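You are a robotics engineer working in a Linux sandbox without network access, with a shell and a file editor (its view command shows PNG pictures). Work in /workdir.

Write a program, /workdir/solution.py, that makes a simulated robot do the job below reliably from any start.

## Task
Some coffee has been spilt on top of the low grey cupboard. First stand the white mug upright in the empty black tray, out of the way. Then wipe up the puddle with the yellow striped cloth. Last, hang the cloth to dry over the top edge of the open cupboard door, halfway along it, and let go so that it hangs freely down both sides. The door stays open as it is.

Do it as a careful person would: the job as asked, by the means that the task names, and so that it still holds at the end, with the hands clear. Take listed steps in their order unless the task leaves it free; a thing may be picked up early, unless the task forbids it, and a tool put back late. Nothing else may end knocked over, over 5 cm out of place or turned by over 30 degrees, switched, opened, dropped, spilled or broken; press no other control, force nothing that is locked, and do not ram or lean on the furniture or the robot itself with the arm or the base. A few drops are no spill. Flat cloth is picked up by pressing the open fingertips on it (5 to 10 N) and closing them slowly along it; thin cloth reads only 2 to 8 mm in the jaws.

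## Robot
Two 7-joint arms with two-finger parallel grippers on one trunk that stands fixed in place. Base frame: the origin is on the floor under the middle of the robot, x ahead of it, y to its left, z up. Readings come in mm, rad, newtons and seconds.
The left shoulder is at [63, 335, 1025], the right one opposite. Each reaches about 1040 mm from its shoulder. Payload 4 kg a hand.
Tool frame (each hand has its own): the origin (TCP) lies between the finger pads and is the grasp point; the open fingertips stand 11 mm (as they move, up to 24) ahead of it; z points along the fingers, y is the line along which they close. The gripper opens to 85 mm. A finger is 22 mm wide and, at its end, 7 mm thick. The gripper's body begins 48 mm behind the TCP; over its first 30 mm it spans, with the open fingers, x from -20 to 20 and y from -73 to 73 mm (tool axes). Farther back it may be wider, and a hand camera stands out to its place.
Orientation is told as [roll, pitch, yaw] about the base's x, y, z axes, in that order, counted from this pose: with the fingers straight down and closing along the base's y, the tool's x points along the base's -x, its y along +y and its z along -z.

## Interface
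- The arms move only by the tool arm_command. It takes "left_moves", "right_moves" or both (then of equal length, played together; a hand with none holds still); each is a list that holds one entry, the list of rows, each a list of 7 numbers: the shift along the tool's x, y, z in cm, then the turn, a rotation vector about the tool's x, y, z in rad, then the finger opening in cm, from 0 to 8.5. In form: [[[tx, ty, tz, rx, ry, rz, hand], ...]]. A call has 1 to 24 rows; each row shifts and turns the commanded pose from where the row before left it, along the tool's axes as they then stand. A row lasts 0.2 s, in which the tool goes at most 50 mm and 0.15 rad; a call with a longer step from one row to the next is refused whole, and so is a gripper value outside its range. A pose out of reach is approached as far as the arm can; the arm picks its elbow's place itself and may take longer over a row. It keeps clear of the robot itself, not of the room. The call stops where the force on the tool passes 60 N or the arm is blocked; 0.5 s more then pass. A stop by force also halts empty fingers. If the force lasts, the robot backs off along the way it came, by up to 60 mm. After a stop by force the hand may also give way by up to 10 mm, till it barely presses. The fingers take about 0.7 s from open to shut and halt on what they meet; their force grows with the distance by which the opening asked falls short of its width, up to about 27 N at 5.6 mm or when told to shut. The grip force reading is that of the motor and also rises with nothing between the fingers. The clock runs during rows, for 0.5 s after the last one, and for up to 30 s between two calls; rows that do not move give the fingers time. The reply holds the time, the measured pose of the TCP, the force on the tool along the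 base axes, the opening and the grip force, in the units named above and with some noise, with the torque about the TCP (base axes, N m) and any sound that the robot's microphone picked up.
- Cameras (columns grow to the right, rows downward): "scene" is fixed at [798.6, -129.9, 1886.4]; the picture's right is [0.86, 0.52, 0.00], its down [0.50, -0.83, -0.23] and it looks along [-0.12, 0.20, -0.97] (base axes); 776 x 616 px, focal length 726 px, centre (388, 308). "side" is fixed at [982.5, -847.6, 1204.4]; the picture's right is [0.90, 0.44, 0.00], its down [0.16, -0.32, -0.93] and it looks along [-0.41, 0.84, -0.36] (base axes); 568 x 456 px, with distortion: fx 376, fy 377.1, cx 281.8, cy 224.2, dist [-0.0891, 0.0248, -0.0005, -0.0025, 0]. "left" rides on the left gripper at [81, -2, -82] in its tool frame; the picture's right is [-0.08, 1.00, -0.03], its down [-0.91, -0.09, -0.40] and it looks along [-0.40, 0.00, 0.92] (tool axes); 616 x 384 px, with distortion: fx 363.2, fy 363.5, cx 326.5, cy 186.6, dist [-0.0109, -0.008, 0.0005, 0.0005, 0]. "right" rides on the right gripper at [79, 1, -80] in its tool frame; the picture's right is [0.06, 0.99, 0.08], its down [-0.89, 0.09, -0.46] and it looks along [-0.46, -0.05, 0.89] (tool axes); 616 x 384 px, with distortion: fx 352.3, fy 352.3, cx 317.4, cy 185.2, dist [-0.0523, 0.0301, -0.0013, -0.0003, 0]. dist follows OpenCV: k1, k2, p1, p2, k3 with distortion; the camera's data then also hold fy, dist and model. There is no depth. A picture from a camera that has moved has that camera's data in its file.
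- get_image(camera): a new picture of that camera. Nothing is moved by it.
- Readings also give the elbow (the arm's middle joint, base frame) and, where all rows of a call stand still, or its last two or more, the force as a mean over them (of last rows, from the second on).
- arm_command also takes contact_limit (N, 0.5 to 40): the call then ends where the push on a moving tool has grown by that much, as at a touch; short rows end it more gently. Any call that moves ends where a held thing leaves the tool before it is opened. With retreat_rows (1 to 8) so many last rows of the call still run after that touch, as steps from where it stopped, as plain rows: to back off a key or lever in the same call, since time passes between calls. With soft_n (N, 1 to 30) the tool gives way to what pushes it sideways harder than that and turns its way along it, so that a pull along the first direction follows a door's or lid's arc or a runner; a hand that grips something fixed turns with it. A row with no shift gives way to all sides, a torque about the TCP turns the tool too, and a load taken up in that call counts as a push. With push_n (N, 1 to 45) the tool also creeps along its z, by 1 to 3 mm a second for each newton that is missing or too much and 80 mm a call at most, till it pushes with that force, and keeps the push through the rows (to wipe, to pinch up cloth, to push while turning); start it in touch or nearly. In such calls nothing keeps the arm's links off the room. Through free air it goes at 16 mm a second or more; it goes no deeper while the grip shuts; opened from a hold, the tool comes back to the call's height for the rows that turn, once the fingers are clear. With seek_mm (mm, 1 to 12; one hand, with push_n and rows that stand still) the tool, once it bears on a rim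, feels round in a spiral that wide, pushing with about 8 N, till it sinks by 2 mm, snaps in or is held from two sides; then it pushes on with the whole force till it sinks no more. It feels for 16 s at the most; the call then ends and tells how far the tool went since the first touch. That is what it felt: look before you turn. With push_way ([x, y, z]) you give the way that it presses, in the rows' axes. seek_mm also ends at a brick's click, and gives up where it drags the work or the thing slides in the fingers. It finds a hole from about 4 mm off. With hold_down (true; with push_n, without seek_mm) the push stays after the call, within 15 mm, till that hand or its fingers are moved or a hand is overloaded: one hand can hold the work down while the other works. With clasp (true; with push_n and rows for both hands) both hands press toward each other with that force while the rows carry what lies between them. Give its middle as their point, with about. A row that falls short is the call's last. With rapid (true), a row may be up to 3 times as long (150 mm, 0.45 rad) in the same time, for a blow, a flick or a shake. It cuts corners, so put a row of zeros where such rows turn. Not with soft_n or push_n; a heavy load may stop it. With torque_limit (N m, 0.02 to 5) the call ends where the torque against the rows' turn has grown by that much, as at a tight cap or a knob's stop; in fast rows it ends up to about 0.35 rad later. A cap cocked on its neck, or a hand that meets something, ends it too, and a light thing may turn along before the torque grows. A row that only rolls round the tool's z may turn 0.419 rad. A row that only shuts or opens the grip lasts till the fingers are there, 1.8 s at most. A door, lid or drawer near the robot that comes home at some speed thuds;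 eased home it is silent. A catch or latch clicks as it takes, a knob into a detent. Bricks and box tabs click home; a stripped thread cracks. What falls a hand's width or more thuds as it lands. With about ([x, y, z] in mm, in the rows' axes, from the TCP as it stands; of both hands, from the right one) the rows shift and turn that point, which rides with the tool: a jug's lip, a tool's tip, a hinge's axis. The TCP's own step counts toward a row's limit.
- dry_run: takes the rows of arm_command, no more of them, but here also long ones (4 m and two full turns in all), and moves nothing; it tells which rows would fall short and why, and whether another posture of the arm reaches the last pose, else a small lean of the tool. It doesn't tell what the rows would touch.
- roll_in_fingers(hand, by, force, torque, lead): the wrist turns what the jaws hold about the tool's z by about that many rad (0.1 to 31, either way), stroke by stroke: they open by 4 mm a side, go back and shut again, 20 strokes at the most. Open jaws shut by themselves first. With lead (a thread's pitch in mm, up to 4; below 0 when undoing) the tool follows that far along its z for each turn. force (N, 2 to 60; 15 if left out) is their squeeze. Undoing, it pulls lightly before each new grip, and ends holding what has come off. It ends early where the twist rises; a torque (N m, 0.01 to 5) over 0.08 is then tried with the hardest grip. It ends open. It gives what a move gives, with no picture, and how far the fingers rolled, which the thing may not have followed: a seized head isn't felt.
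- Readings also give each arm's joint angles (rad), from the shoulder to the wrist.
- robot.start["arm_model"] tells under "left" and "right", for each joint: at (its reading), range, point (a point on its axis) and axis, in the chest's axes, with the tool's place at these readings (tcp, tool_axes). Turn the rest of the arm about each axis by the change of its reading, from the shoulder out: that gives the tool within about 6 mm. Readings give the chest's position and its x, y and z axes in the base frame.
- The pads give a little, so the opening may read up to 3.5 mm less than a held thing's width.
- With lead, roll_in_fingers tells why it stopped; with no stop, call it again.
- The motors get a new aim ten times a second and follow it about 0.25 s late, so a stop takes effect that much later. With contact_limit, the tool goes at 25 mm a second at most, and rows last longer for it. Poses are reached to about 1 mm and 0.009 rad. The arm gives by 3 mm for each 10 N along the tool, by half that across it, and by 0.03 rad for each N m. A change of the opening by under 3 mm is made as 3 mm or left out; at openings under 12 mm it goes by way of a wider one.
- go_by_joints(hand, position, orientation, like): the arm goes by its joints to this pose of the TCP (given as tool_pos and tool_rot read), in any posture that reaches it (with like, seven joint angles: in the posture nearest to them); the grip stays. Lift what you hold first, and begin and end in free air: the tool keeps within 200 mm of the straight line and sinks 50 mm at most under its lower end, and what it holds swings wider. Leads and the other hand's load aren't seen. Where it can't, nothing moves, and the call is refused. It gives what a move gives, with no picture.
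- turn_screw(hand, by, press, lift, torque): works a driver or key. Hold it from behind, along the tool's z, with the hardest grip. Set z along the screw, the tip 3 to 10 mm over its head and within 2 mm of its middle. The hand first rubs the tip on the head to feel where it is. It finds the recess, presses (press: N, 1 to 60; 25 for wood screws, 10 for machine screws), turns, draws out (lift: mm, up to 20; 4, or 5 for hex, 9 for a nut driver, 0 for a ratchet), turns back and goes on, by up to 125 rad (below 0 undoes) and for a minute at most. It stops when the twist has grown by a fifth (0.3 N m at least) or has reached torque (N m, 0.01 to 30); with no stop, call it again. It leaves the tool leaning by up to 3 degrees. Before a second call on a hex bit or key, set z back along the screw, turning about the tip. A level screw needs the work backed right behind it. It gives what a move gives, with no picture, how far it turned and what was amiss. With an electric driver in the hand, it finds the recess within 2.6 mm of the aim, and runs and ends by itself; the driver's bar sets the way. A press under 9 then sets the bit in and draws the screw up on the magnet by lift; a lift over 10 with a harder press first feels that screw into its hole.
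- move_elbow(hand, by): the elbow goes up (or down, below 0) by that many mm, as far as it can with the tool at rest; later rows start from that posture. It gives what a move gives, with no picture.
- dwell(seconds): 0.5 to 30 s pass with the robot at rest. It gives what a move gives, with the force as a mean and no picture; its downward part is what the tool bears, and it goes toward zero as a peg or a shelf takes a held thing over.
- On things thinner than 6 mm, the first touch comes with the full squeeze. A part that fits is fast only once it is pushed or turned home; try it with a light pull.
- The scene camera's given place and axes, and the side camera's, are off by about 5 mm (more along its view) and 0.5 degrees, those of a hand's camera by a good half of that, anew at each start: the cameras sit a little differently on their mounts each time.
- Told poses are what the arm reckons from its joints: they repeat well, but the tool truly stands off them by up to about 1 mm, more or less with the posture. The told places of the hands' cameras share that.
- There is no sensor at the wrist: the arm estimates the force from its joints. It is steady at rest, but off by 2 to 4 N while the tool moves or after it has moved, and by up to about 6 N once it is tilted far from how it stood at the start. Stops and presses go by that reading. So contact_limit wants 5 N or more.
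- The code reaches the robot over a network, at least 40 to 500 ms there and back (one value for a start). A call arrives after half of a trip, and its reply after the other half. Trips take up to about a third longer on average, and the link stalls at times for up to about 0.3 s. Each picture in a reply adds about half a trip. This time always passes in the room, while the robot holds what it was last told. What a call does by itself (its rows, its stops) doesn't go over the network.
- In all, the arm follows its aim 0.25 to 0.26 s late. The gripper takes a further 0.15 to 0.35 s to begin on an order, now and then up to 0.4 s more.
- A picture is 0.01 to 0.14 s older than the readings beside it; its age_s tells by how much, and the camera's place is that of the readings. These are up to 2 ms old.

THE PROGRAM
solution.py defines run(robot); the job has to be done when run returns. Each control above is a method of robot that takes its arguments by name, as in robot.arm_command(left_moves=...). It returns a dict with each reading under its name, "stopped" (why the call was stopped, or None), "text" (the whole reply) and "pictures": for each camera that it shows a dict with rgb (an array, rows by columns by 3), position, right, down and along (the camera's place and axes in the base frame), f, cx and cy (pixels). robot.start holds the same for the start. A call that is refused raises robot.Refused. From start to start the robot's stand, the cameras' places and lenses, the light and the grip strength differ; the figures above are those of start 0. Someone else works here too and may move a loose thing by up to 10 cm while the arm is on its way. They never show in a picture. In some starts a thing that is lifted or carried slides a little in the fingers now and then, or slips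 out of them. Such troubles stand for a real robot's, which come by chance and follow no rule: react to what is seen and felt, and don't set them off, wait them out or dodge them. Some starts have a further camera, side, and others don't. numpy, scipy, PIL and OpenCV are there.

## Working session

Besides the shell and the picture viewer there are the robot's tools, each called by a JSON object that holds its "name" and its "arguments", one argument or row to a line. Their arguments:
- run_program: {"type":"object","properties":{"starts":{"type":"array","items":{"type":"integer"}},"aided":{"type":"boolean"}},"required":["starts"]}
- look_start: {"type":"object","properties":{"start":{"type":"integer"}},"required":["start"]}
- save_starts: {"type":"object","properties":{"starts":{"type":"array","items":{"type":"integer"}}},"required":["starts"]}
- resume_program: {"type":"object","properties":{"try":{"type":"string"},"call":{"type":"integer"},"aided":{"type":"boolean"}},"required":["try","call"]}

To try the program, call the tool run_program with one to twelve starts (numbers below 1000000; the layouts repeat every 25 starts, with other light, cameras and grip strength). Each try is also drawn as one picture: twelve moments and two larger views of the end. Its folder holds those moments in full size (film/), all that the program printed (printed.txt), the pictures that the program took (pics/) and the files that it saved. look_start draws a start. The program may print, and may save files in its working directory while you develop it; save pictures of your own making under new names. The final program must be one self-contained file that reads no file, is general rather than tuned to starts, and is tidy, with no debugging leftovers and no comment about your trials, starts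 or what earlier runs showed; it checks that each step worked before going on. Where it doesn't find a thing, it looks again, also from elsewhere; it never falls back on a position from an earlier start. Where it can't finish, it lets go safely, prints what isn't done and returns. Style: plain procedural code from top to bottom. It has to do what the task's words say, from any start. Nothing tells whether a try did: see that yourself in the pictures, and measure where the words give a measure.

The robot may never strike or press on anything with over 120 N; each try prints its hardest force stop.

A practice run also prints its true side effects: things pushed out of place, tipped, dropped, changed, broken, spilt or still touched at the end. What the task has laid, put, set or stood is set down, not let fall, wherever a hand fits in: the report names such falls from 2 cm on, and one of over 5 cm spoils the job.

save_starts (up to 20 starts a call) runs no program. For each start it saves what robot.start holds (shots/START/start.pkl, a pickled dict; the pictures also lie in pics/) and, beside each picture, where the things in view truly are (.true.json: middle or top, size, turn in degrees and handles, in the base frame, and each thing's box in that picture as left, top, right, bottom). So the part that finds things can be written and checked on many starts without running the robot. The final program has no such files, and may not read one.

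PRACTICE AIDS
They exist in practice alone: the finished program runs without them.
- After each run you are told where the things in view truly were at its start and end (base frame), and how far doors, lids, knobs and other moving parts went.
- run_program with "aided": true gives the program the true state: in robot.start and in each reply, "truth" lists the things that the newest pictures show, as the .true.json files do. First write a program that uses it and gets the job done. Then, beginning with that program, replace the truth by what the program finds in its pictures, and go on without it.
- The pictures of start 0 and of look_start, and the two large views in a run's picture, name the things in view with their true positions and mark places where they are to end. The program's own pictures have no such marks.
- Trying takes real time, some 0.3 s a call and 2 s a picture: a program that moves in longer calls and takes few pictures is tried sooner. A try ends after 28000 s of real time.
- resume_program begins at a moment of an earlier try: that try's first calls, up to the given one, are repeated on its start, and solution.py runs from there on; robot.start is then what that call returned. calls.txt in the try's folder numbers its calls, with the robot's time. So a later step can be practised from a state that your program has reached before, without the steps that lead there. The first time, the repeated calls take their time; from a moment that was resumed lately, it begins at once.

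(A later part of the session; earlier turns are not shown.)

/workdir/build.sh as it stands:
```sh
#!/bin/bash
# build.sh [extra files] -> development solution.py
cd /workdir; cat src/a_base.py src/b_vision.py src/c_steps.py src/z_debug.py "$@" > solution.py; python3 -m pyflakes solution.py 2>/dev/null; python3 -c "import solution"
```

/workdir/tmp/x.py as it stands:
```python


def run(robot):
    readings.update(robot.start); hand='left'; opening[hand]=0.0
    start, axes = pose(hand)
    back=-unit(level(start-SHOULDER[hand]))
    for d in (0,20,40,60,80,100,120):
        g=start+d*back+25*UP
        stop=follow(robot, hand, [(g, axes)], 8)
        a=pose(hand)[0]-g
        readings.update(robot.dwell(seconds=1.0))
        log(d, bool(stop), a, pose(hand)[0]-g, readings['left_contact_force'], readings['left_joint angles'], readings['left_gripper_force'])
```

```bash
cd /workdir && cat src/b_vision.py
```

```text
# ---------------------------------------------------------------- finding things

def largest_blob(mask, gap):
    """The largest connected part of a mask, with gaps up to so many cells closed and holes filled."""
    disc = cv2.getStructuringElement(cv2.MORPH_ELLIPSE, (gap | 1, gap | 1))
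    labels, count = ndimage.label(cv2.morphologyEx(mask.astype(np.uint8), cv2.MORPH_CLOSE, disc))
    if count == 0:
        return np.zeros(mask.shape, bool)
    return ndimage.binary_fill_holes(labels == 1 + np.argmax(np.bincount(labels.ravel())[1:]))


def find_cloth(pic, near, span=450.0):
    """The cloth as it shows on the level of near: its points and their middle."""
    points = grid(near, way(0), span, span, 3.0)
    yellow, seen = sample(pic, "yellow", points)
    blob = largest_blob(ndimage.binary_opening((yellow > 0.5) & seen), 9)
    if blob.sum() * 9 < 5000:
        return None
    return dict(points=points[blob], middle=points[blob].mean(0))


def cloth_corner(cloth, toward):
    """The place at which to pinch the corner that points most nearly toward a point, and the way into the cloth."""
    box = cv2.boxPoints(cv2.minAreaRect(cloth["points"][:, :2].astype(np.float32)))
    outward = unit(level(min(box, key=lambda corner: apart(corner, toward)) - box.mean(0)))
    reach = cloth["points"] @ outward
    return cloth["points"][np.abs(reach.max() - PINCH_INSET - reach) < 6].mean(0), -outward


def cloth_moved(pic, cloth, near):
    """Whether a close picture shows cloth where none lay before, or bare top where it did."""
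    points = grid(near, way(0), 120, 120, 3.0)
    yellow, seen = sample(pic, "yellow", points)
    yellow = ndimage.binary_opening((yellow > 0.5) & seen)
    from_before = KDTree(cloth["points"]).query(points)[0]
    from_now = 3 * ndimage.distance_transform_edt(~yellow & seen)
    log("cloth moved?", np.sum(yellow & (from_before > 15)), np.sum((from_before < 3) & (from_now > 15)))
    return np.sum(yellow & (from_before > 15)) + np.sum((from_before < 3) & (from_now > 15)) > 25


def top_height(first, second, near):
    """The level on which the coloured things of two pictures coincide."""
    def likeness(z):
        points = grid(at_height(near, z), way(0), 330, 330, 5.0)
        (a, seen_a), (b, seen_b) = sample(first, "tint", points), sample(second, "tint", points)
        a, b = np.clip(a[seen_a & seen_b] - 0.2, 0, 0.35), np.clip(b[seen_a & seen_b] - 0.2, 0, 0.35)
        return 2 * (a @ b) / (a @ a + b @ b + 10)

    rough = max(near[2] + np.arange(-120, 121, 6.0), key=likeness)
    z = max(rough + np.arange(-5, 6.0), key=likeness)
    return z if likeness(z) > 0.8 else None


def find_puddle(pics, cloth):
    """The brown patch beside the cloth on which all the pictures agree."""
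    points = grid(cloth["middle"], way(0), 600, 600, 3.0)
    votes, views = np.zeros(points.shape[:2]), np.zeros(points.shape[:2])
    for pic in pics:
        brown, seen = sample(pic, "brown", points)
        votes += (brown > 0.5) & seen
        views += seen
    blob = largest_blob(ndimage.binary_opening((votes == views) & (views >= 2)), 5)
    if not 400 < blob.sum() * 9 < 30000:
        return None
    middle = points[blob].mean(0)
    return dict(middle=middle, radius=float(np.linalg.norm(points[blob] - middle, axis=1).max()))


def find_front(pics, inside):
    """The top's front edge, between a place on the top and the robot: a point of it and the way inward."""
    depths = np.arange(-420, 0, 3.0)
    best = 0.12, None
    for angle in bearing(inside) + np.radians(np.arange(-66, 66, 0.75)):
        inward = way(angle)
        points = inside + depths[:, None, None] * inward + np.arange(-600, 601, 12.0)[:, None] * left_of(inward)
        total, count = 0.0, 0.0
        for pic in pics:
            light, seen = sample(pic, "light", points)
            both = seen[3:] & seen[:-3]
            total += (np.clip(light[3:] - light[:-3], -0.3, 0.3) * both).sum(1) / 0.3
            count += both.sum(1)
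        score = ndimage.uniform_filter1d(total / np.maximum(count, 60 * len(pics)), 3)
        score[inside @ inward + depths[3:] < PLATE_FRONT + 80] = 0
        k = int(np.argmax(score))
        if score[k] > best[0]:
            best = score[k], dict(point=inside + (depths[k] + 4.5) * inward, inward=inward)
    return best[1]


def depth_on_top(front, points):
    return (points - front["point"]) @ front["inward"]


def find_tray(pics, front, near):
    """The dark oblong with a brighter surround on all four sides."""
    cell, band = 5.0, 4
    best = 0.25, None
    for angle in bearing(front["inward"]) + np.radians(np.arange(-40, 41, 4)):
        points = grid(at_height(near, front["point"][2] + 35), way(angle), 600, 600, cell)
        layers = [sample(pic, "light", points) for pic in pics]
        views = sum(seen * 1.0 for _, seen in layers)
        light = sum((light - np.median(pic["light"])) * seen for (light, seen), pic in zip(layers, pics))
        on_top = depth_on_top(front, points) > 100
        sizes = [(int(half), int(half * 0.74)) for half in np.arange(150, 200, 10) / cell]
        for cols, rows in sizes + [size[::-1] for size in sizes]:
            steps = []
            for axis, half, box in ((1, cols, (band, 2 * rows - 5)), (0, rows, (2 * cols - 5, band))):
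                weight = cv2.blur(views, box)
                mean = np.where(weight > 0.3, cv2.blur(light, box) / np.maximum(weight, 0.3), np.nan)
                for sign in (-1, 1):
                    step = np.roll(mean, sign * (half + 3), axis) - np.roll(mean, sign * (half - 3), axis)
                    steps.append(np.minimum(np.nan_to_num(step), 1.0))
            score = (np.min(steps, axis=0) + 0.5 * np.mean(steps, axis=0)) / 1.5 * on_top
            at = np.unravel_index(np.argmax(score), score.shape)
            if score[at] > best[0]:
                best = score[at], dict(middle=points[at], axes=np.array([way(angle), left_of(way(angle))]),
                                       half=np.array([cols, rows]) * cell)
    return best[1]


def outside_tray(tray, point):
    """How far a point lies outside the tray's walls; below zero inside."""
    return float((np.abs(tray["axes"] @ (point - tray["middle"])) - tray["half"]).max())


def rim_score(pic, middle, radius):
    """How much of a level circle shows as a thin bright ring."""
    angles = np.arange(72) * np.pi / 36
    spokes = np.stack([np.cos(angles), np.sin(angles), 0 * angles], -1)
    light, seen = sample(pic, "light", middle + (radius + np.array([-4.5, -1, 1, 4.5]))[:, None, None] * spokes)
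    ring, seen = (light[1] + light[2]) / 2, seen.all(0)
    steps = np.tanh((ring - light[0]) / 0.15) + np.tanh((ring - light[3]) / 0.15)
    return float(steps @ seen) / 2 / max(seen.sum(), 50)


def find_rim(pic, near, span, radii=(32, 35, 38, 41, 44)):
    """The mug's rim as it shows on the level of near: (middle, radius), or None."""
    cell = 2.0
    points = grid(near, way(0), span + 50, span + 50, cell)
    light, seen = sample(pic, "light", points)
    grey = seen & (sample(pic, "tint", points)[0] < 0.3)
    ridges = []
    for angle in np.arange(12) * np.pi / 12:
        offset = 4.5 / cell * np.array([np.sin(angle), np.cos(angle)])
        beside = np.maximum(*(ndimage.shift(light, sign * offset, order=1, mode="nearest") for sign in (-1, 1)))
        ridges.append(cv2.dilate(np.tanh(np.maximum(light - beside, 0) / 0.12) * grey, np.ones((2, 2))))
    guesses = []
    for radius in radii:
        votes = sum(np.roll(ridges[k % 12], np.rint(radius / cell * way(k * np.pi / 12)[1::-1]).astype(int), (0, 1))
                    for k in range(24))
        peaks = np.argwhere(votes == ndimage.maximum_filter(votes, 15))
        guesses += [(votes[tuple(at)], *points[tuple(at)][:2], radius) for at in peaks]
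    fits = []
    for guess in sorted(guesses, reverse=True)[:6]:
        first = np.array(guess[1:])
        fits.append(optimize.minimize(lambda v: -rim_score(pic, at_height(v, near[2]), v[2]), first,
                                      method="Nelder-Mead", bounds=np.transpose([first - [9, 9, 3], first + [9, 9, 3]]),
                                      options=dict(initial_simplex=np.vstack([first, first - 2 * np.eye(3)]),
                                                   xatol=0.1, fatol=1e-3)))
    fit = min(fits, key=lambda f: f.fun)
    return (at_height(fit.x, near[2]), float(fit.x[2])) if -fit.fun > 0.45 else None


def rim_in_space(sightings):
    """Join two (picture, rim) sightings into the rim's true middle and radius; None if they disagree."""
    lines = []
    for pic, (middle, radius) in sightings:
        eye = pic["position"]
        rate = np.append(middle[:2] - eye[:2], radius) / (middle[2] - eye[2])
        lines.append((np.append(eye[:2], 0.0) - rate * eye[2], rate))
    (base_a, rate_a), (base_b, rate_b) = lines
    spread = rate_a - rate_b
    if np.linalg.norm(spread) < 0.15:
        return None
    z = (base_b - base_a) @ spread / (spread @ spread)
    a, b = base_a + z * rate_a, base_b + z * rate_b
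    return (at_height(b, z), float(b[2])) if np.linalg.norm(a - b) < 6 else None


def find_mug(pics, near, span):
    """The rim's middle and radius from two pictures, or None."""
    rims = [find_rim(pic, near, span) for pic in pics]
    return None if None in rims else rim_in_space(zip(pics, rims))


def find_handle(pics, middle, radius):
    """The bearing of the mug's handle: the bright bar that stands out from its wall."""
    def bar(angle):
        points = grid(middle - 14 * UP + (radius + 20) * way(angle), way(angle), 10, 12, 2.0)
        total = 0.0
        for pic in pics:
            light, seen = sample(pic, "light", points)
            step = light[5:8].mean(0) - np.maximum(light[0], light[-1])
            total += np.tanh(step / 0.15) @ (seen.all(0) & (sample(pic, "tint", points)[0].max(0) < 0.4))
        return total

    return max(np.arange(90) * np.pi / 45, key=bar)


def door_evidence(pic, points, cell):
    """Where a grid whose columns run along the door shows a bright strip as wide as the door's top edge."""
    light, seen = sample(pic, "light", points)
    light = cv2.blur(light, (3, 1))
    inner, outer = int(round(5.5 / cell)), int(round(13 / cell))
    steps = [np.roll(light, sign * inner, 0) - np.roll(light, sign * outer, 0) for sign in (-1, 1)]
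    seen = np.roll(seen, outer, 0) & np.roll(seen, -outer, 0)
    seen[:outer] = seen[-outer:] = False
    return np.tanh(np.array(steps) / 0.12) * seen, seen


def find_strip(pic, front, z, near, span):
    """The door's top edge as it shows on level z: where it leaves the front edge, and its bearing."""
    foot = at_height(near - depth_on_top(front, near) * front["inward"], z)
    best = 0.3, None
    for angle in bearing(-front["inward"]) + np.radians(np.arange(-50, 50.1, 0.5)):
        points = grid(foot - 240 * front["inward"], way(angle), 190, span, 2.0)[:, ::5]
        score = door_evidence(pic, points, 2.0)[0].min(0).mean(1)
        score = ndimage.uniform_filter1d(score, 3)
        k = int(np.argmax(score))
        if score[k] > best[0]:
            best = score[k], (points[k].mean(0), angle)
    return best[1]


def find_door(pics, front, near):
    """The door's top edge from two pictures taken from either side of it."""
    guess = front["point"][2] - 25
    strips = [find_strip(pic, front, guess, near, 260) for pic in pics]
    if None in strips or abs(strips[0][1] - strips[1][1]) > 0.04:
        return None
    along = way((strips[0][1] + strips[1][1]) / 2)
    across = left_of(along)
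    eyes = [pic["position"] for pic in pics]
    slopes = [(point - eye) @ across / (guess - eye[2]) for (point, _), eye in zip(strips, eyes)]
    if abs(slopes[0] - slopes[1]) < 0.15:
        return None
    lift = (strips[1][0] - strips[0][0]) @ across / (slopes[0] - slopes[1])
    point = strips[0][0] + lift * (slopes[0] * across + UP)
    hinge = point - along * depth_on_top(front, point) / (along @ front["inward"])
    points = grid(hinge + 400 * along, along, 400, 20, 2.0)
    evidence = [door_evidence(pic, points, 2.0) for pic in pics]
    seen = sum(seen[10] * 1.0 for _, seen in evidence)
    strip = sum(steps[:, 10].min(0) for steps, _ in evidence)
    end = int(np.argmax(np.cumsum(strip - 0.35 * seen)))
    if abs(lift) > 40 or not 150 < end < 380 or not seen[end + 8]:
        return None
    return dict(middle=hinge + end * along, along=along, length=2.0 * end)


def hanging_part(pic, door, out):
    """How far down the cloth hangs on one side of the door, and how far it is off the door's middle."""
    lengths, drops = np.arange(-220, 221, 3.0), np.arange(0, 400, 3.0)
    points = door["middle"] + 32 * out + lengths[:, None] * door["along"] - drops[:, None, None] * UP
    yellow, seen = sample(pic, "yellow", points)
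    if seen[drops < 200][:, np.abs(lengths) < 70].mean() < 0.6:
        return None
    rows, cols = np.nonzero(largest_blob(ndimage.binary_opening((yellow > 0.5) & seen), 9))
    if len(rows) < 100 or rows.min() > 12:
        return 0.0, 0.0
    return float(drops[rows.max()]), float(lengths[cols].mean())


def stain(pic, puddle):
    """How much of the puddle's colour shows around its place, in square mm of full brown; None if hidden."""
    reach = puddle["radius"] + 45
    points = grid(puddle["middle"], way(0), reach, reach, 2.0)
    tint, seen = sample(pic, "tint", points)
    distance = np.linalg.norm(points - puddle["middle"], axis=-1)
    seen &= ~ndimage.binary_dilation(sample(pic, "yellow", points)[0] > 0.5, iterations=8) & (distance < reach)
    if seen[distance < puddle["radius"]].mean() < 0.85:
        return None
    excess = cv2.GaussianBlur(tint, (0, 0), 1.5) - np.percentile(tint[seen], 40)
    return float(4 * excess[seen & (excess > 0.08)].sum())
```

```bash
cd /workdir && cat src/c_steps.py src/z_debug.py; cat tmp/b.py tmp/p.py
```

```text
# ---------------------------------------------------------------- looking round

def nearer_hand(*places):
    return min(HANDS, key=lambda hand: max(apart(SHOULDER[hand], place) for place in places))


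def take_turn(robot, hand):
    """Clear the room for one hand by parking the other."""
    park(robot, OTHER[hand])
    return hand


def overview(robot, hand, aim, inward):
    """Two pictures of the top around a place, from high above its left and its right."""
    views = [(aim + 520 * UP + sign * 130 * left_of(inward), aim + sign * 80 * left_of(inward)) for sign in (1, -1)]
    return look(robot, take_turn(robot, hand), views, [bearing(inward)])


def glimpses(robot):
    """Rough sightings of the cloth, first by the fixed cameras and then by the hands: (middle, way inward)."""
    waist = 0.73 * SHOULDER["left"][2]
    sources = [(camera, 0.0) for camera in ("scene", "side") if camera in robot.start["pictures"]]
    for camera, angle in sources + [("left", 0.3), ("right", -0.4), ("left", 1.0), ("right", -1.0)]:
        ahead = at_height(750 * way(angle), waist)
        if camera in HANDS:
            pic, = look(robot, take_turn(robot, camera), [(ahead + 550 * UP - 200 * way(angle), ahead)], [angle])
        else:
            pic = picture(robot, camera)
        cloth = find_cloth(pic, ahead, 900)
        if cloth is not None:
            front = find_front([pic], cloth["middle"])
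            yield cloth["middle"], unit(level(cloth["middle"])) if front is None else front["inward"]


def survey(robot):
    """Find the cupboard's top with the cloth and the puddle on it; None if that fails."""
    for middle, inward in glimpses(robot):
        for aside in (240, 100, -240):
            aim = middle + aside * left_of(inward) - 25 * inward
            hand = nearer_hand(aim + 100 * left_of(inward))
            pics = overview(robot, hand, aim, inward)
            z = top_height(*pics, middle)
            if z is None:
                continue
            cloths = [cloth for cloth in (find_cloth(pic, at_height(middle, z)) for pic in pics) if cloth]
            cloth = max(cloths, key=lambda found: len(found["points"]), default=None)
            puddle = cloth and find_puddle(pics, cloth)
            front = puddle and find_front(pics, cloth["middle"])
            if front:
                return dict(z=z, front=front, puddle=puddle, cloth=cloth, pics=pics, hand=hand)
    return None


# ---------------------------------------------------------------- the mug

def rim_grip(hand, rim, radius, handle, tray):
    """The place on the mug's wall to pinch, clear of the handle and the tray, and the tool's axes there."""
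    heading = bearing(rim - SHOULDER[hand])

    def room(side):
        clear = abs(outside_tray(tray, rim + radius * way(side)))
        return min(abs(wrapped(side - handle)), 1.2) + min(clear, 70) / 50

    spot = rim + (radius - 1.5) * way(max(heading + np.pi / 2, heading - np.pi / 2, key=room))
    as_far = at_height(SHOULDER[hand] + apart(tray["middle"], SHOULDER[hand]) * way(heading), rim[2] + 90)
    axes = easy_axes(hand, [spot, as_far], heading, heading, least=0.3, reach=EASY_REACH - 20)
    if lean_of(axes) > 0.75:
        axes = easy_axes(hand, [spot - 10 * way(heading), as_far], heading, heading, least=0.75, reach=FULL_REACH)
    return spot, axes


def backed_off(place, axes, height):
    """The place that lies so much higher, back along the fingers."""
    return place + height * (UP - level(axes[:, 2]))


def grasp_mug(robot, hand, rim, radius, tray, pics):
    """Pinch the mug's wall at the rim; gives the rim's middle at that moment, or None."""
    set_grip(robot, hand, 0.0)
    handle = find_handle(pics, rim, radius)
    spot, axes = rim_grip(hand, rim, radius, handle, tray)
    swing_to(robot, hand, backed_off(spot, axes, 150), axes)
    close = False
    for _ in range(6):
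        pic = picture(robot, hand)
        sighting = find_rim(pic, rim, 130, [radius])
        log("hover", sighting and np.append((sighting[0] - rim)[:2], sighting[1] - radius))
        if sighting is None:
            return None
        moved, rim = apart(sighting[0], rim), sighting[0]
        if moved > 15:
            handle = find_handle([pic], rim, radius)
        spot, axes = rim_grip(hand, rim, radius, handle, tray)
        if close and moved < 10:
            break
        close = moved < 15
        follow(robot, hand, [(backed_off(spot, axes, 55 if close else 150), axes)])
    else:
        return None

    nib = axes @ [-11.0, 0.0, SHUT_TIP]
    follow(robot, hand, [(spot + 18 * UP - nib, axes)], 15)
    if not touch_down(robot, hand, spot[2] - 16 - nib[2], 2.0):
        return None
    felt = pose(hand)[0][2] + nib[2]
    log("rim felt", felt - spot[2], felt, "lean", lean_of(axes))
    rim, spot = at_height(rim, felt), at_height(spot, felt)
    lean = lean_of(axes)
    depth = min(24.0, 38.5 * np.cos(lean) - 8.5 * np.sin(lean) - 3)
    place = spot - depth * UP - nib - (11 - 16 * lean) * unit(level(axes[:, 2]))
    follow(robot, hand, [(place + (depth + 12) * UP, axes)], 15)
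    set_grip(robot, hand, RIM_OPENING)
    sighting = find_rim(picture(robot, hand), rim, 20, [radius])
    if sighting is None or apart(sighting[0], rim) > 10:
        return None
    if touch_down(robot, hand, place[2], 5.0) and pose(hand)[0][2] > place[2] + depth / 3:
        return None
    set_grip(robot, hand, 0.0, 5)
    log("mug grip", readings[hand + "_grip_width"], pose(hand)[0] - place)
    return rim if 2.5 < readings[hand + "_grip_width"] < 18 else None


def holding(hand):
    return opening[hand] == 0 and readings[hand + "_grip_width"] > 0.7


def carry_mug(robot, hand, rim, tray, inward):
    """Lift the held mug over the tray's wall and lower it until it stands; if it gets caught, put it back."""
    start, axes = pose(hand)
    # A stretched arm is too weak for the mug, so the mug is drawn nearer until it comes off the top.
    for drawn in range(0, 121, 20):
        foot = start - drawn * inward
        follow(robot, hand, [(foot + 15 * UP, axes)], 8)
        if not holding(hand) or pose(hand)[0][2] > foot[2] + 12:
            break
    lifted = foot + 92 * UP - 25 * level(axes[:, 2]), axes
    target = at_height(tray["middle"] - min(10 + drawn / 2, 60) * inward, rim[2])
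    spin = turn(wrapped(bearing(target - SHOULDER[hand]) - bearing(rim - SHOULDER[hand])) * UP)
    hovering = target + spin @ (start - rim) + 92 * UP, spin @ axes
    caught = (not holding(hand) or follow(robot, hand, [lifted], 15) or not arrived(hand, *lifted)
              or follow(robot, hand, [hovering], 20) or touch_down(robot, hand, start[2] + 40, 5.0))
    log("carried", drawn, caught, readings[hand + "_grip_width"])
    if caught and holding(hand):
        follow(robot, hand, [(at_height(pose(hand)[0], lifted[0][2] + 15), pose(hand)[1]), lifted], 15)
        follow(robot, hand, [(foot + 40 * UP, axes)], 10)
    if holding(hand):
        touch_down(robot, hand, start[2] - 10, 2.5)
        log("set down", pose(hand)[0][2] - start[2])


def stand_mug(robot, top):
    """Stand the mug in the tray; gives the tray once the mug is seen upright inside it, else None."""
    pics, hand, inward = top["pics"], top["hand"], top["front"]["inward"]
    aim = top["puddle"]["middle"] + 70 * inward
    misses = 0
    for tries_left in range(7, -1, -1):
        tray = find_tray(pics, top["front"], aim)
        mug = find_mug(pics, aim + 95 * UP, 400)
        log("tray", tray and tray["middle"], "mug", mug)
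        if tray is None or mug is None or not 60 < mug[0][2] - top["z"] < 140:
            misses += 1
            if misses > 3:
                return None
            pics = overview(robot, hand, aim + (-1) ** misses * 45 * misses * left_of(inward), inward)
            continue
        rim, radius = mug
        if outside_tray(tray, rim) < -radius - 10:
            return tray
        if tries_left:
            hand = take_turn(robot, nearer_hand(rim, tray["middle"]))
            held = grasp_mug(robot, hand, rim, radius, tray, pics)
            if held is not None:
                carry_mug(robot, hand, held, tray, inward)
            set_grip(robot, hand, RIM_OPENING, 5)
            place, axes = pose(hand)
            follow(robot, hand, [(place + 30 * UP, axes), (backed_off(place, axes, 150), axes)], 20)
            set_grip(robot, hand, WIDE)
            aim = aim + (((rim + tray["middle"]) / 2 - aim) @ left_of(inward)) * left_of(inward)
            pics = overview(robot, hand, aim, inward)
    return None


# ---------------------------------------------------------------- the door

def locate_door(robot, top):
    """Measure the open door's top edge from above; None if it isn't found."""
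    front, middle = top["front"], top["cloth"]["middle"]
    before = middle - (depth_on_top(front, middle) + 250) * front["inward"]
    guesses = [(before + aside * left_of(front["inward"]), bearing(-front["inward"])) for aside in (-130, -330, 200, 550)]
    for hand in HANDS:
        park(robot, hand)
    strip = find_strip(picture(robot, "scene"), front, top["z"] - 25, middle, 700)
    for point, angle in ([strip] if strip else []) + guesses:
        across = left_of(way(angle))
        views = [(point + 430 * UP + sign * 100 * across, point) for sign in (1, -1)]
        hand = take_turn(robot, nearer_hand(point))
        door = find_door(look(robot, hand, views, [bearing(across), bearing(-across)]), front, point)
        log("door", strip is not None, door)
        if door is not None:
            return door
    return None


# ---------------------------------------------------------------- the cloth

def pinch_axes(hand, spot, into):
    return easy_axes(hand, [spot + SHUT_TIP * UP], bearing(into), bearing(into), least=0.0, reach=FULL_REACH - 15)


def cloth_hand(top, door):
    """The hand that has to lean least to pinch the cloth, to wipe and to reach over the door."""
    spot, into = cloth_corner(top["cloth"], top["puddle"]["middle"] - 100 * top["front"]["inward"])

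    def effort(hand):
        wiping = easy_axes(hand, [top["puddle"]["middle"] + SHUT_TIP * UP], bearing(into))
        hanging = easy_axes(hand, [door["middle"] + 380 * UP], bearing(-door["along"]))
        return 3 * lean_of(pinch_axes(hand, spot, into)) ** 2 + lean_of(wiping) ** 2 + 0.5 * lean_of(hanging) ** 2

    log("cloth hand", [effort(hand) for hand in HANDS])
    return min(HANDS, key=effort)


def pinch_cloth(robot, hand, top):
    """Pinch up the cloth near a corner; tells whether a fold of it is in the jaws."""
    inward, middle = top["front"]["inward"], top["cloth"]["middle"]
    set_grip(robot, hand, WIDE)
    pic, = look(robot, hand, [(middle + 480 * UP, middle - 40 * inward)], [bearing(inward)])
    cloth = find_cloth(pic, middle) or find_cloth(picture(robot, "scene"), middle, 700)
    if cloth is None or depth_on_top(top["front"], cloth["middle"]) < 0:
        return False
    top["cloth"] = cloth
    spot, into = cloth_corner(cloth, top["puddle"]["middle"] - 100 * inward)
    spot = spot + max(0.0, 40 - depth_on_top(top["front"], spot)) * unit(into + inward)
    axes = pinch_axes(hand, spot, into)
    place = spot - axes @ [0.0, 0.0, SHUT_TIP] + 11 * np.sin(lean_of(axes)) * UP
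    set_grip(robot, hand, PINCH_OPENING)
    swing_to(robot, hand, backed_off(place, axes, 160), axes)
    follow(robot, hand, [(place + 60 * UP, axes), (place + 20 * UP, axes)], 20)
    if not touch_down(robot, hand, place[2] - 30) or cloth_moved(picture(robot, hand), cloth, spot):
        return False
    widths = [PINCH_OPENING] * 3 + list(np.linspace(PINCH_OPENING - 4, 12, 10))
    play(robot, hand, [[0, 0, 0, 0, 0, 0, width / 10] for width in widths], push_n=PRESS,
         push_way=(axes.T @ -UP).tolist())
    set_grip(robot, hand, 0.0)
    follow(robot, hand, [(pose(hand)[0] + 25 * UP, axes)], 10)
    log("pinched", "lean", lean_of(axes), "dz", pose(hand)[0][2] - place[2] - 25, readings[hand + "_grip_width"], readings[hand + "_gripper_force"])
    return holding(hand)


def wipe(robot, hand, top, tray):
    """Rub the held cloth to and fro over the puddle, working toward the tray."""
    middle, radius, inward = top["puddle"]["middle"], top["puddle"]["radius"], top["front"]["inward"]
    away = left_of(inward) * np.sign((middle - tray["middle"]) @ left_of(inward))
    spots = []
    for k, lane in enumerate(np.linspace(radius + 10, -radius - 10, 6)):
        for end in (1, -1) if k % 2 == 0 else (-1, 1):
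            spot = middle + lane * away + end * (radius + 5) * inward
            spots.append(spot + max(0.0, 36 - outside_tray(tray, spot)) * away)
    axes = easy_axes(hand, [spot + SHUT_TIP * UP for spot in spots], bearing(away), bearing(inward), least=0.0)
    places = [spot - SHUT_TIP * axes[:, 2] for spot in spots]
    follow(robot, hand, [(places[0] + 40 * away + 40 * UP, axes), (places[0] + 20 * UP, axes)], 25)
    if not holding(hand) or not touch_down(robot, hand, places[0][2] - 25) or not holding(hand):
        return away
    z = pose(hand)[0][2]
    stop = follow(robot, hand, [(at_height(place, z), axes) for place in places], 15, push_n=PRESS,
                  push_way=(axes.T @ -UP).tolist())
    log("wiped", stop, "lean", lean_of(axes), readings[hand + "_contact_force"], readings[hand + "_grip_width"])
    return away


def wipe_up(robot, hand, top, tray):
    """Wipe until the puddle's place looks clean; tells whether it does."""
    middle, inward = top["puddle"]["middle"], top["front"]["inward"]
    for wipes in range(1, 7):
        if not fetch_cloth(robot, hand, top):
            return False
        away = wipe(robot, hand, top, tray)
        place, axes = pose(hand)
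        aside = middle + 210 * away + (20 - 200 * lean_of(axes)) * inward + 330 * UP
        follow(robot, hand, [(place + 70 * away + 70 * UP, axes),
                             (aside, easy_axes(hand, [aside], bearing(inward)))], 25)
        left = [stain(picture(robot, camera), top["puddle"]) for camera in (hand, "scene")]
        log("stain", left)
        left = [amount for amount in left if amount is not None]
        if wipes > 1 and left and left[0] < 3 * wipes:
            return True
    return False


def fetch_cloth(robot, hand, top):
    """See to it that the hand holds the cloth; tells whether it does."""
    for _ in range(4):
        if holding(hand):
            return True
        rise(robot, hand, top["z"] + 220)
        pinch_cloth(robot, hand, top)
    return holding(hand)


def side_view(robot, hand, door, out, height):
    """What hangs on one side of the door, as a hand sees it from that side; None if it gets no view."""
    target = door["middle"] - 110 * UP
    eyes = [door["middle"] + distance * out - shift * door["along"] + (height + extra) * UP
            for distance in (300, 400) for shift in (0, 70, 140, 210) for extra in (0, 70)]
    facings = bearing(out) + np.arange(4) * np.pi / 2
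    plans = [viewing_pose(hand, eye, target, facing, 0) for eye in eyes for facing in facings
             if eye[0] > PLATE_FRONT + 90 or abs(eye[1]) > PLATE_END + 200]
    for effort, place, axes in sorted(plans, key=lambda plan: plan[0])[:6]:
        if swing_to(robot, hand, place, axes):
            part = hanging_part(picture(robot, hand), door, out)
            log("side view", hand, effort, place, part)
            if part is not None:
                return part
    return None


def drape(robot, hand, door, own, length, drawn):
    """Lower the held cloth beyond the door, then draw so much of it over the edge; tells whether that went well."""
    hingeward = -door["along"]
    # The cloth hangs on the camera's side of the fingers, and it has to keep off the robot's plate.
    pivot = door["middle"] - 28 * hingeward
    while pivot[0] < PLATE_FRONT + 58 and abs(pivot[1]) < PLATE_END + 150 and apart(pivot, door["middle"]) < 40:
        pivot = pivot + 3 * hingeward
    high = pivot - 85 * own + (length + 45) * UP
    angles = np.linspace(0, np.pi - np.arcsin(min(62 / drawn, 1.0)), 12)
    tips = [pivot + (drawn - 4 * angle) * (np.cos(angle) * UP + np.sin(angle) * own) for angle in angles]
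    tips[-1] = tips[-1] + (62 - (tips[-1] - pivot) @ own) * own
    high_axes = easy_axes(hand, [high + SHUT_TIP * UP], bearing(hingeward))
    first_axes = easy_axes(hand, [tips[0] - 85 * own + SHUT_TIP * UP], bearing(hingeward))
    last_axes = tool_axes(bearing(hingeward), 0.5, bearing(-own))
    spin = Rotation.from_matrix(last_axes @ first_axes.T).as_rotvec()
    path = [(high, high_axes), (tips[0] - 85 * own, first_axes)]
    path += [(tip, turn(min(angle / 1.7, 1.0) * spin) @ first_axes) for tip, angle in zip(tips, angles)]
    path = [(tip - SHUT_TIP * axes[:, 2], axes) for tip, axes in path]
    rise(robot, hand, high[2] + SHUT_TIP)
    stop = not holding(hand) or follow(robot, hand, path[:2], 28) or follow(robot, hand, path[2:], 18)
    log("draped", stop, "lean", lean_of(first_axes), readings[hand + "_grip_width"])
    return not stop and holding(hand) and arrived(hand, *path[-1])


def let_hang(robot, hand, door, own):
    """Open the fingers and draw them away from the hanging cloth."""
    set_grip(robot, hand, RIM_OPENING, 6)
    place, axes = pose(hand)
    follow(robot, hand, [(place + 45 * own + 45 * UP, axes), (place + 85 * own + 130 * UP, axes)], 12)
    clear = at_height(place + 85 * own, door["middle"][2] + 240)
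    follow(robot, hand, [(clear, easy_axes(hand, [clear], bearing(-door["along"])))])
    set_grip(robot, hand, WIDE)


def hang_cloth(robot, hand, top, door):
    """Lay the cloth over the middle of the door and let go; tells whether it then hangs down both sides."""
    own = left_of(-door["along"]) * SIDE[hand]
    length = 323.0
    for _ in range(4):
        if not fetch_cloth(robot, hand, top):
            return False
        drawn = 0.38 * length
        if not drape(robot, hand, door, own, length, drawn):
            continue
        tail = side_view(robot, OTHER[hand], door, -own, 190)
        if tail is None or 0.9 * drawn < tail[0] < 2.2 * drawn:
            break
        length = tail[0] + drawn + 16 if tail[0] else 0.75 * length
        park(robot, OTHER[hand])
    else:
        return False
    let_hang(robot, hand, door, own)
    parts = [side_view(robot, hand, door, own, 260), hanging_part(picture(robot, OTHER[hand]), door, -own)]
    log("parts", parts)
    return all(part is not None and part[0] > 60 and abs(part[1]) < 0.15 * door["length"] for part in parts)


# ---------------------------------------------------------------- the job

def work(robot, to_do):
    """Do the steps in their order, striking each off the list once it is seen to be done."""
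    top = survey(robot)
    tray = top and stand_mug(robot, top)
    if not tray:
        return
    to_do.pop(0)
    door = locate_door(robot, top)
    hand = take_turn(robot, cloth_hand(top, door))
    keep(top=top, tray=tray, door=door, hand=hand)
    if wipe_up(robot, hand, top, tray):
        to_do.pop(0)
        if hang_cloth(robot, hand, top, door):
            to_do.pop(0)


def run(robot):
    readings.update(robot.start)
    for hand in HANDS:
        place, axes = pose(hand)
        pic = robot.start["pictures"][hand]
        mount[hand] = axes.T @ (pic["position"] - place), axes.T @ pic["along"]
        opening[hand] = WIDE
    to_do = ["stand the mug in the tray", "wipe up the puddle", "hang the cloth over the door"]
    for hand in HANDS:
        park(robot, hand)
    work(robot, to_do)
    for hand in HANDS:
        park(robot, hand)
    print("Not done: " + "; ".join(to_do) if to_do else "All three steps are done.")


def _fmt(x):
    if isinstance(x, dict): return '{' + ' '.join(f'{k}={_fmt(v)}' for k, v in x.items()) + '}'
    if isinstance(x, (list, tuple, np.ndarray)): return '[' + ' '.join(_fmt(v) for v in x) + ']'
    if isinstance(x, (float, np.floating)): return ('%.2f' if abs(x) < 3 else '%.1f' if abs(x) < 100 else '%.0f') % x
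    return str(x)[:110]
def log(*a): print('%.0f' % readings['time_s'], *map(_fmt, a))
def keep(**k):
    import pickle
    k['top'] = {a: b for a, b in k['top'].items() if a != 'pics'}
    pickle.dump(dict(k, mount=mount), open('state.pkl', 'wb'))
def log(*a):
    with open('log.txt', 'a') as f: print('%.0f' % readings['time_s'], *map(_fmt, a), file=f)
def run(robot):
    restore(robot); door, hand = ST['door'], ST['hand']; own = left_of(-door['along']) * SIDE[hand]
    def shot(t): rep(robot, t); picture(robot, 'side'); picture(robot, hand)
    print(drape(robot, hand, door, own, 323., DRAWN)); shot('held')
    set_grip(robot, hand, RIM_OPENING, 6); shot('open')
    let_hang(robot, hand, door, own); robot.dwell(seconds=4); rep(robot, 'end')
DRAWN=142.
```

{"name": "resume_program", "arguments": {
  "try": "019_start4",
  "call": 63,
  "aided": true
}}

```text
start 4: the program ran to its end; ended at 205 s after 18 calls; force stops 0; side effects: none; picture: runs/021_start4/film.png
truly, at the start (base frame, mm): mug middle [850.0, -59.0, 775.0], turned 8.0 degrees; tray top [748.0, 169.0, 729.0], turned -90.0 degrees; dish cloth middle [736.0, -291.0, 725.0], its own corners [[559.0, -157.0, 726.0], [601.0, -457.0, 726.0], [903.0, -420.0, 726.0], [861.0, -121.0, 726.0]], 100% lying open; letter tray middle [748.0, 169.0, 755.0], turned -90.0 degrees; smeared printout middle [711.0, 471.0, 725.0], its own corners [[560.0, 572.0, 725.0], [565.0, 362.0, 725.0], [862.0, 369.0, 725.0], [857.0, 579.0, 725.0]], 100% lying open
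truly, at the end (base frame, mm): mug middle [762.0, 188.0, 778.0], turned 29.0 degrees; tray top [748.0, 170.0, 729.0], turned -90.0 degrees; dish cloth middle [269.0, -509.0, 649.0], its own corners [[218.0, -577.0, 516.0], [295.0, -446.0, 680.0], [220.0, -479.0, 553.0], [241.0, -472.0, 676.0]], 17% lying open
truly, parts that move: right low cupboard door turns from 0 (shut) to 108 (open) degrees: 107.2 at the start, 107.2 to 107.2 on the way, 107.2 at the end; top drawer unit drawer slides from 0 (shut) to 455 (open) mm: 0 at the start, 0 to 0 on the way, 0 at the end
True
held tcp [28, 72, -97] ('mid', [-1, 1, -42], [[84, 51, -108], [-49, -60, -18], [36, -46, -145], [5, -52, -32]], 'top', 14)
open tcp [28, 73, -97] ('mid', [-2, -5, -48], [[67, 46, -180], [-44, -58, -17], [37, -46, -144], [15, -48, -21]], 'top', 14)
end tcp [28, 158, 240] ('mid', [-2, -5, -48], [[65, 47, -181], [-44, -58, -17], [37, -47, -144], [15, -48, -21]], 'top', 14)
```

View /workdir/runs/021_start4/film.png

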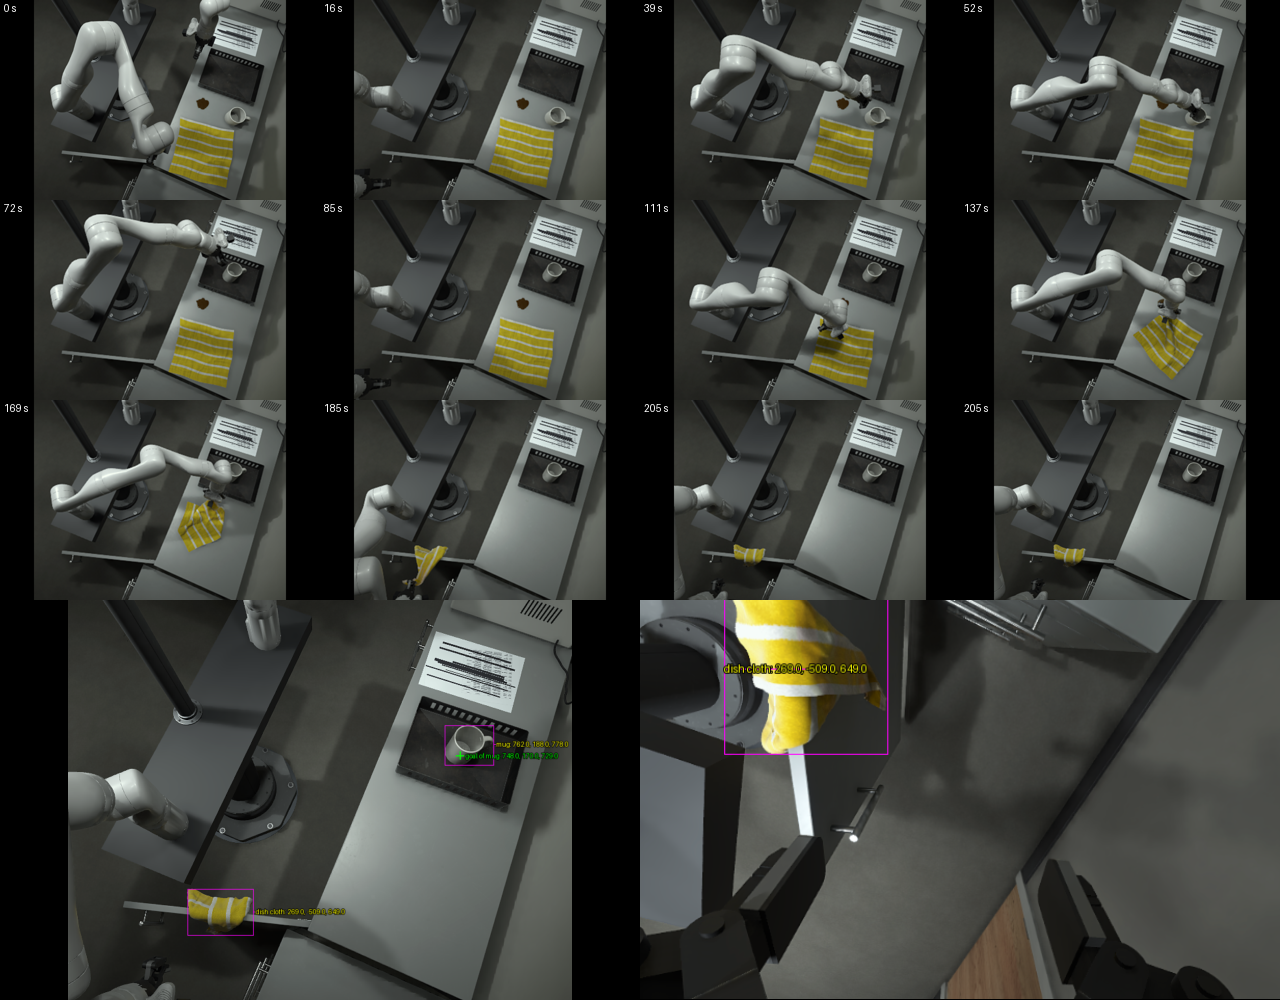

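```bash
cd /workdir && echo "DRAWN=95." > tmp/p.py && ./build.sh tmp/x.py tmp/p.py
```

```text
(no output)
```

{"name": "resume_program", "arguments": {
  "try": "019_start4",
  "call": 63,
  "aided": true
}}

```text
start 4: the program ran to its end; ended at 205 s after 18 calls; force stops 0; side effects: none; picture: runs/022_start4/film.png
truly, at the start (base frame, mm): mug middle [850.0, -59.0, 775.0], turned 8.0 degrees; tray top [748.0, 169.0, 729.0], turned -90.0 degrees; dish cloth middle [736.0, -291.0, 725.0], its own corners [[559.0, -157.0, 726.0], [601.0, -457.0, 726.0], [903.0, -420.0, 726.0], [861.0, -121.0, 726.0]], 100% lying open; letter tray middle [748.0, 169.0, 755.0], turned -90.0 degrees; smeared printout middle [711.0, 471.0, 725.0], its own corners [[560.0, 572.0, 725.0], [565.0, 362.0, 725.0], [862.0, 369.0, 725.0], [857.0, 579.0, 725.0]], 100% lying open
truly, at the end (base frame, mm): mug middle [762.0, 188.0, 778.0], turned 29.0 degrees; dish cloth middle [264.0, -500.0, 643.0], its own corners [[219.0, -540.0, 568.0], [277.0, -437.0, 614.0], [228.0, -500.0, 495.0], [237.0, -488.0, 612.0]], 14% lying open
truly, parts that move: right low cupboard door turns from 0 (shut) to 108 (open) degrees: 107.2 at the start, 107.2 to 107.2 on the way, 107.2 at the end; top drawer unit drawer slides from 0 (shut) to 455 (open) mm: 0 at the start, 0 to 0 on the way, 0 at the end
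True
held tcp [28, 73, -44] ('mid', [2, -9, -49], [[84, 52, -55], [-30, -74, -78], [30, -24, -200], [22, -36, -82]], 'top', 15)
open tcp [28, 74, -43] ('mid', [0, -15, -54], [[55, 13, -129], [-29, -72, -84], [35, -23, -202], [23, -33, -85]], 'top', 14)
end tcp [28, 159, 241] ('mid', [0, -15, -54], [[54, 12, -129], [-29, -72, -83], [35, -24, -202], [23, -33, -85]], 'top', 14)
```

```bash
cd /workdir && echo "DRAWN=75." > tmp/p.py && ./build.sh tmp/x.py tmp/p.py
```

```text
(no output)
```

{"name": "resume_program", "arguments": {
  "try": "019_start4",
  "call": 63,
  "aided": true
}}

```text
start 4: the program ran to its end; ended at 202 s after 17 calls; force stops 0; side effects: none; picture: runs/023_start4/film.png
truly, at the start (base frame, mm): mug middle [850.0, -59.0, 775.0], turned 8.0 degrees; tray top [748.0, 169.0, 729.0], turned -90.0 degrees; dish cloth middle [736.0, -291.0, 725.0], its own corners [[559.0, -157.0, 726.0], [601.0, -457.0, 726.0], [903.0, -420.0, 726.0], [861.0, -121.0, 726.0]], 100% lying open; letter tray middle [748.0, 169.0, 755.0], turned -90.0 degrees; smeared printout middle [711.0, 471.0, 725.0], its own corners [[560.0, 572.0, 725.0], [565.0, 362.0, 725.0], [862.0, 369.0, 725.0], [857.0, 579.0, 725.0]], 100% lying open
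truly, at the end (base frame, mm): mug middle [762.0, 188.0, 778.0], turned 29.0 degrees; dish cloth middle [259.0, -496.0, 632.0], its own corners [[215.0, -546.0, 585.0], [259.0, -441.0, 584.0], [228.0, -502.0, 471.0], [227.0, -485.0, 588.0]], 14% lying open
truly, parts that move: right low cupboard door turns from 0 (shut) to 108 (open) degrees: 107.2 at the start, 107.2 to 107.2 on the way, 107.2 at the end; top drawer unit drawer slides from 0 (shut) to 455 (open) mm: 0 at the start, 0 to 0 on the way, 0 at the end
True
held tcp [28, 73, -16] ('mid', [5, -15, -58], [[84, 51, -27], [-13, -74, -108], [34, -24, -223], [30, -42, -105]], 'top', 15)
open tcp [28, 73, -16] ('mid', [4, -20, -65], [[59, 15, -113], [-11, -73, -113], [36, -21, -226], [32, -38, -109]], 'top', 15)
end tcp [29, 158, 240] ('mid', [4, -20, -65], [[60, 17, -112], [-11, -73, -113], [35, -22, -226], [32, -39, -109]], 'top', 15)
```

```bash
cd /workdir && echo "DRAWN=160." > tmp/p.py && ./build.sh tmp/x.py tmp/p.py
```

```text
(no output)
```

{"name": "resume_program", "arguments": {
  "try": "019_start4",
  "call": 63,
  "aided": true
}}

```text
start 4: the program ran to its end; ended at 207 s after 18 calls; force stops 0; side effects: dish cloth on the floor; picture: runs/024_start4/film.png
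truly, at the start (base frame, mm): mug middle [850.0, -59.0, 775.0], turned 8.0 degrees; tray top [748.0, 169.0, 729.0], turned -90.0 degrees; dish cloth middle [736.0, -291.0, 725.0], its own corners [[559.0, -157.0, 726.0], [601.0, -457.0, 726.0], [903.0, -420.0, 726.0], [861.0, -121.0, 726.0]], 100% lying open; letter tray middle [748.0, 169.0, 755.0], turned -90.0 degrees; smeared printout middle [711.0, 471.0, 725.0], its own corners [[560.0, 572.0, 725.0], [565.0, 362.0, 725.0], [862.0, 369.0, 725.0], [857.0, 579.0, 725.0]], 100% lying open
truly, at the end (base frame, mm): mug middle [762.0, 188.0, 778.0], turned 29.0 degrees; dish cloth middle [267.0, -583.0, 12.0], its own corners [[157.0, -572.0, 6.0], [123.0, -651.0, -2.0], [317.0, -668.0, 1.0], [272.0, -533.0, -4.0]], 48% lying open
truly, parts that move: right low cupboard door turns from 0 (shut) to 108 (open) degrees: 107.2 at the start, 107.2 to 107.2 on the way, 107.2 at the end; top drawer unit drawer slides from 0 (shut) to 455 (open) mm: 0 at the start, 0 to 0 on the way, 0 at the end
True
held tcp [26, 73, -117] ('mid', [-11, 18, -61], [[82, 52, -127], [-65, 44, 17], [19, -97, -63], [-8, 59, -36]], 'top', 30)
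open tcp [26, 73, -117] ('mid', [20, 66, -685], [[123, 26, -691], [177, 93, -699], [-6, 162, -696], [1, 19, -701]], 'top', -631)
end tcp [26, 159, 241] ('mid', [20, 66, -685], [[123, 26, -691], [177, 93, -699], [-6, 162, -696], [1, 19, -701]], 'top', -631)
```

```bash
cd /workdir && cat brief.sh; ./brief.sh 019 | cut -c1-900; sed -n 58,68p runs/019_start4/calls.txt | cut -c1-200; cat runs/019_start32/calls.txt | cut -c1-110 | tail -32
```

```text
#!/bin/bash
for d in /workdir/runs/$1_start*; do echo ${d##*_} $(grep -v -e ' tray .*mug \[' -e 'hover \[' -e 'cloth hand' -e 'wiped None' -e 'moved? 0 0' -e 'rim felt' -e 'mug grip' $d/log.txt | cut -d' ' -f2- | sed 's/carried //; s/False//; s/; the commanded.*//; s/door True.*length=/L/; s/side view \([a-z]*\) [0-9.]* \[[^]]*\]/sv/; s/draped None lean/dr/; s/pinched lean/pi/' | tr '\n' '|'); done
start10 0 6.5|set down 6.3|L504}|pi 0.00 dz -8.1 1.60 89.9|stain [4.0 5.9]|stain [0.00 0.00]|dr 0.00 1.60 89.8|sv [165 -13.1]|sv [213 6.2]|parts [[213 6.2] [156 -10.7]]|
start25 hover None|0 8.0|set down 4.1|L510}|pi 0.28 dz -10.4 2.40 8.8|stain [None 92.2]|stain [None 0.00]|dr 0.12 2.40 9.3|sv [168 5.3]|sv [210 12.0]|parts [[210 12.0] [168 4.9]]|
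start26 0 5.9|set down 6.5|L510}|pi 0.00 dz -7.1 1.90 58.5|stain [36.9 11.1]|stain [0.00 0.00]|dr 0.02 1.90 59.0|sv [153 -4.6]|sv [177 -7.1]|parts [[177 -7.1] [150 -1.81]]|
start29 0 8.1|set down 7.6|L512}|pi 0.00 dz -9.6 2.10 82.0|stain [None 28.8]|stain [0.00 0.00]|dr 0.34 2.10 81.4|sv [159 -36.0]|sv [207 -11.4]|parts [[207 -11.4] [159 -36.2]]|
start32 0 6.7|set down 4.3|L514}|pi 0.00 dz -7.8 2.30 13.8|stain [None None]|stain [1.77 3.3]|dr 0.10 2.30 13.7|sv [165 10.0]|sv [198 8.1]|parts [[198 8.1] [165 9.6]]|
start36 0 6.8|set down 4.1|L514}|pi 0.00 dz -8.0 2.00 92.8|stain [189 None]|stain [0.00 0.00]|dr 0.00 2.00 92.5|sv [153 7.7]|sv [243 -4.5]|parts [[243 -4.5] [144 11.7]]|
start37 0 8.5|set down 4.3|L526}|pi 0.00 dz -13.6 2.30 16.9|stain [112 68.6]|stain [0.00 0.00]|dr 0.32 2.30 17.1|sv [147 -30.9]|sv [177 -11.3]|parts [[177 -11.3] [141 -30.3]]|
start38 0 True 8.1|set down 0.20|0 9.7|set down 4.2|L514}|pi 0.32 dz -14.4 2.10 70.9|stain [7.3 4.6]|stain [0.00 0.00]|dr 0.20 2.10 70.8|sv [201 11.2]|sv [177 3.2]|parts [[177 3.2] [201 11.2]]|
start39 0 7.5|set down 3.6|L514}|pi 0.00 dz -2.15 2.10 68.3|stain [30.2 45.7]|stain [0.00 0.00]|dr 0.34 2.10 68.8|sv [186 -57.2]|sv [195 -46.8]|parts [[195 -46.8] [186 -56.4]]|
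start4 0 8.1|set down 3.9|L518}|pi 0.00 dz -1.95 1.90 54.7|stain [0.00 0.00]|stain [0.00 0.00]|dr 0.32 1.90 53.5|sv [183 26.7]|sv [0.00 0.00]|parts [[0.00 0.00] [0.00 0.00]]|
58 158.8 s arm_command
59 164.1 s arm_command
60 169.3 s arm_command
61 173.8 s arm_command
62 173.9 s get_image
63 174.1 s get_image
64 175.2 s arm_command
65 179.1 s arm_command
66 182.4 s arm_command
67 186.4 s arm_command
68 190.3 s arm_command
48 131.3 s arm_command
49 132.5 s arm_command
50 135.5 s arm_command
51 138.1 s arm_command
52 142.7 s arm_command
53 147.3 s arm_command
54 151.8 s arm_command
55 151.9 s get_image
56 152.0 s get_image
57 156.3 s arm_command
58 158.8 s arm_command
59 163.4 s arm_command
60 168.0 s arm_command
61 172.5 s arm_command
62 172.6 s get_image
63 172.7 s get_image
64 173.9 s arm_command
65 177.2 s arm_command
66 180.6 s arm_command
67 184.5 s arm_command
68 188.3 s arm_command
69 192.5 s go_by_joints
70 192.5 s get_image
71 195.0 s arm_command
72 196.3 s arm_command
73 199.0 s arm_command
74 200.8 s arm_command
75 203.6 s go_by_joints
76 203.7 s get_image
77 203.8 s get_image
78 209.5 s go_by_joints
79 213.8 s go_by_joints
```

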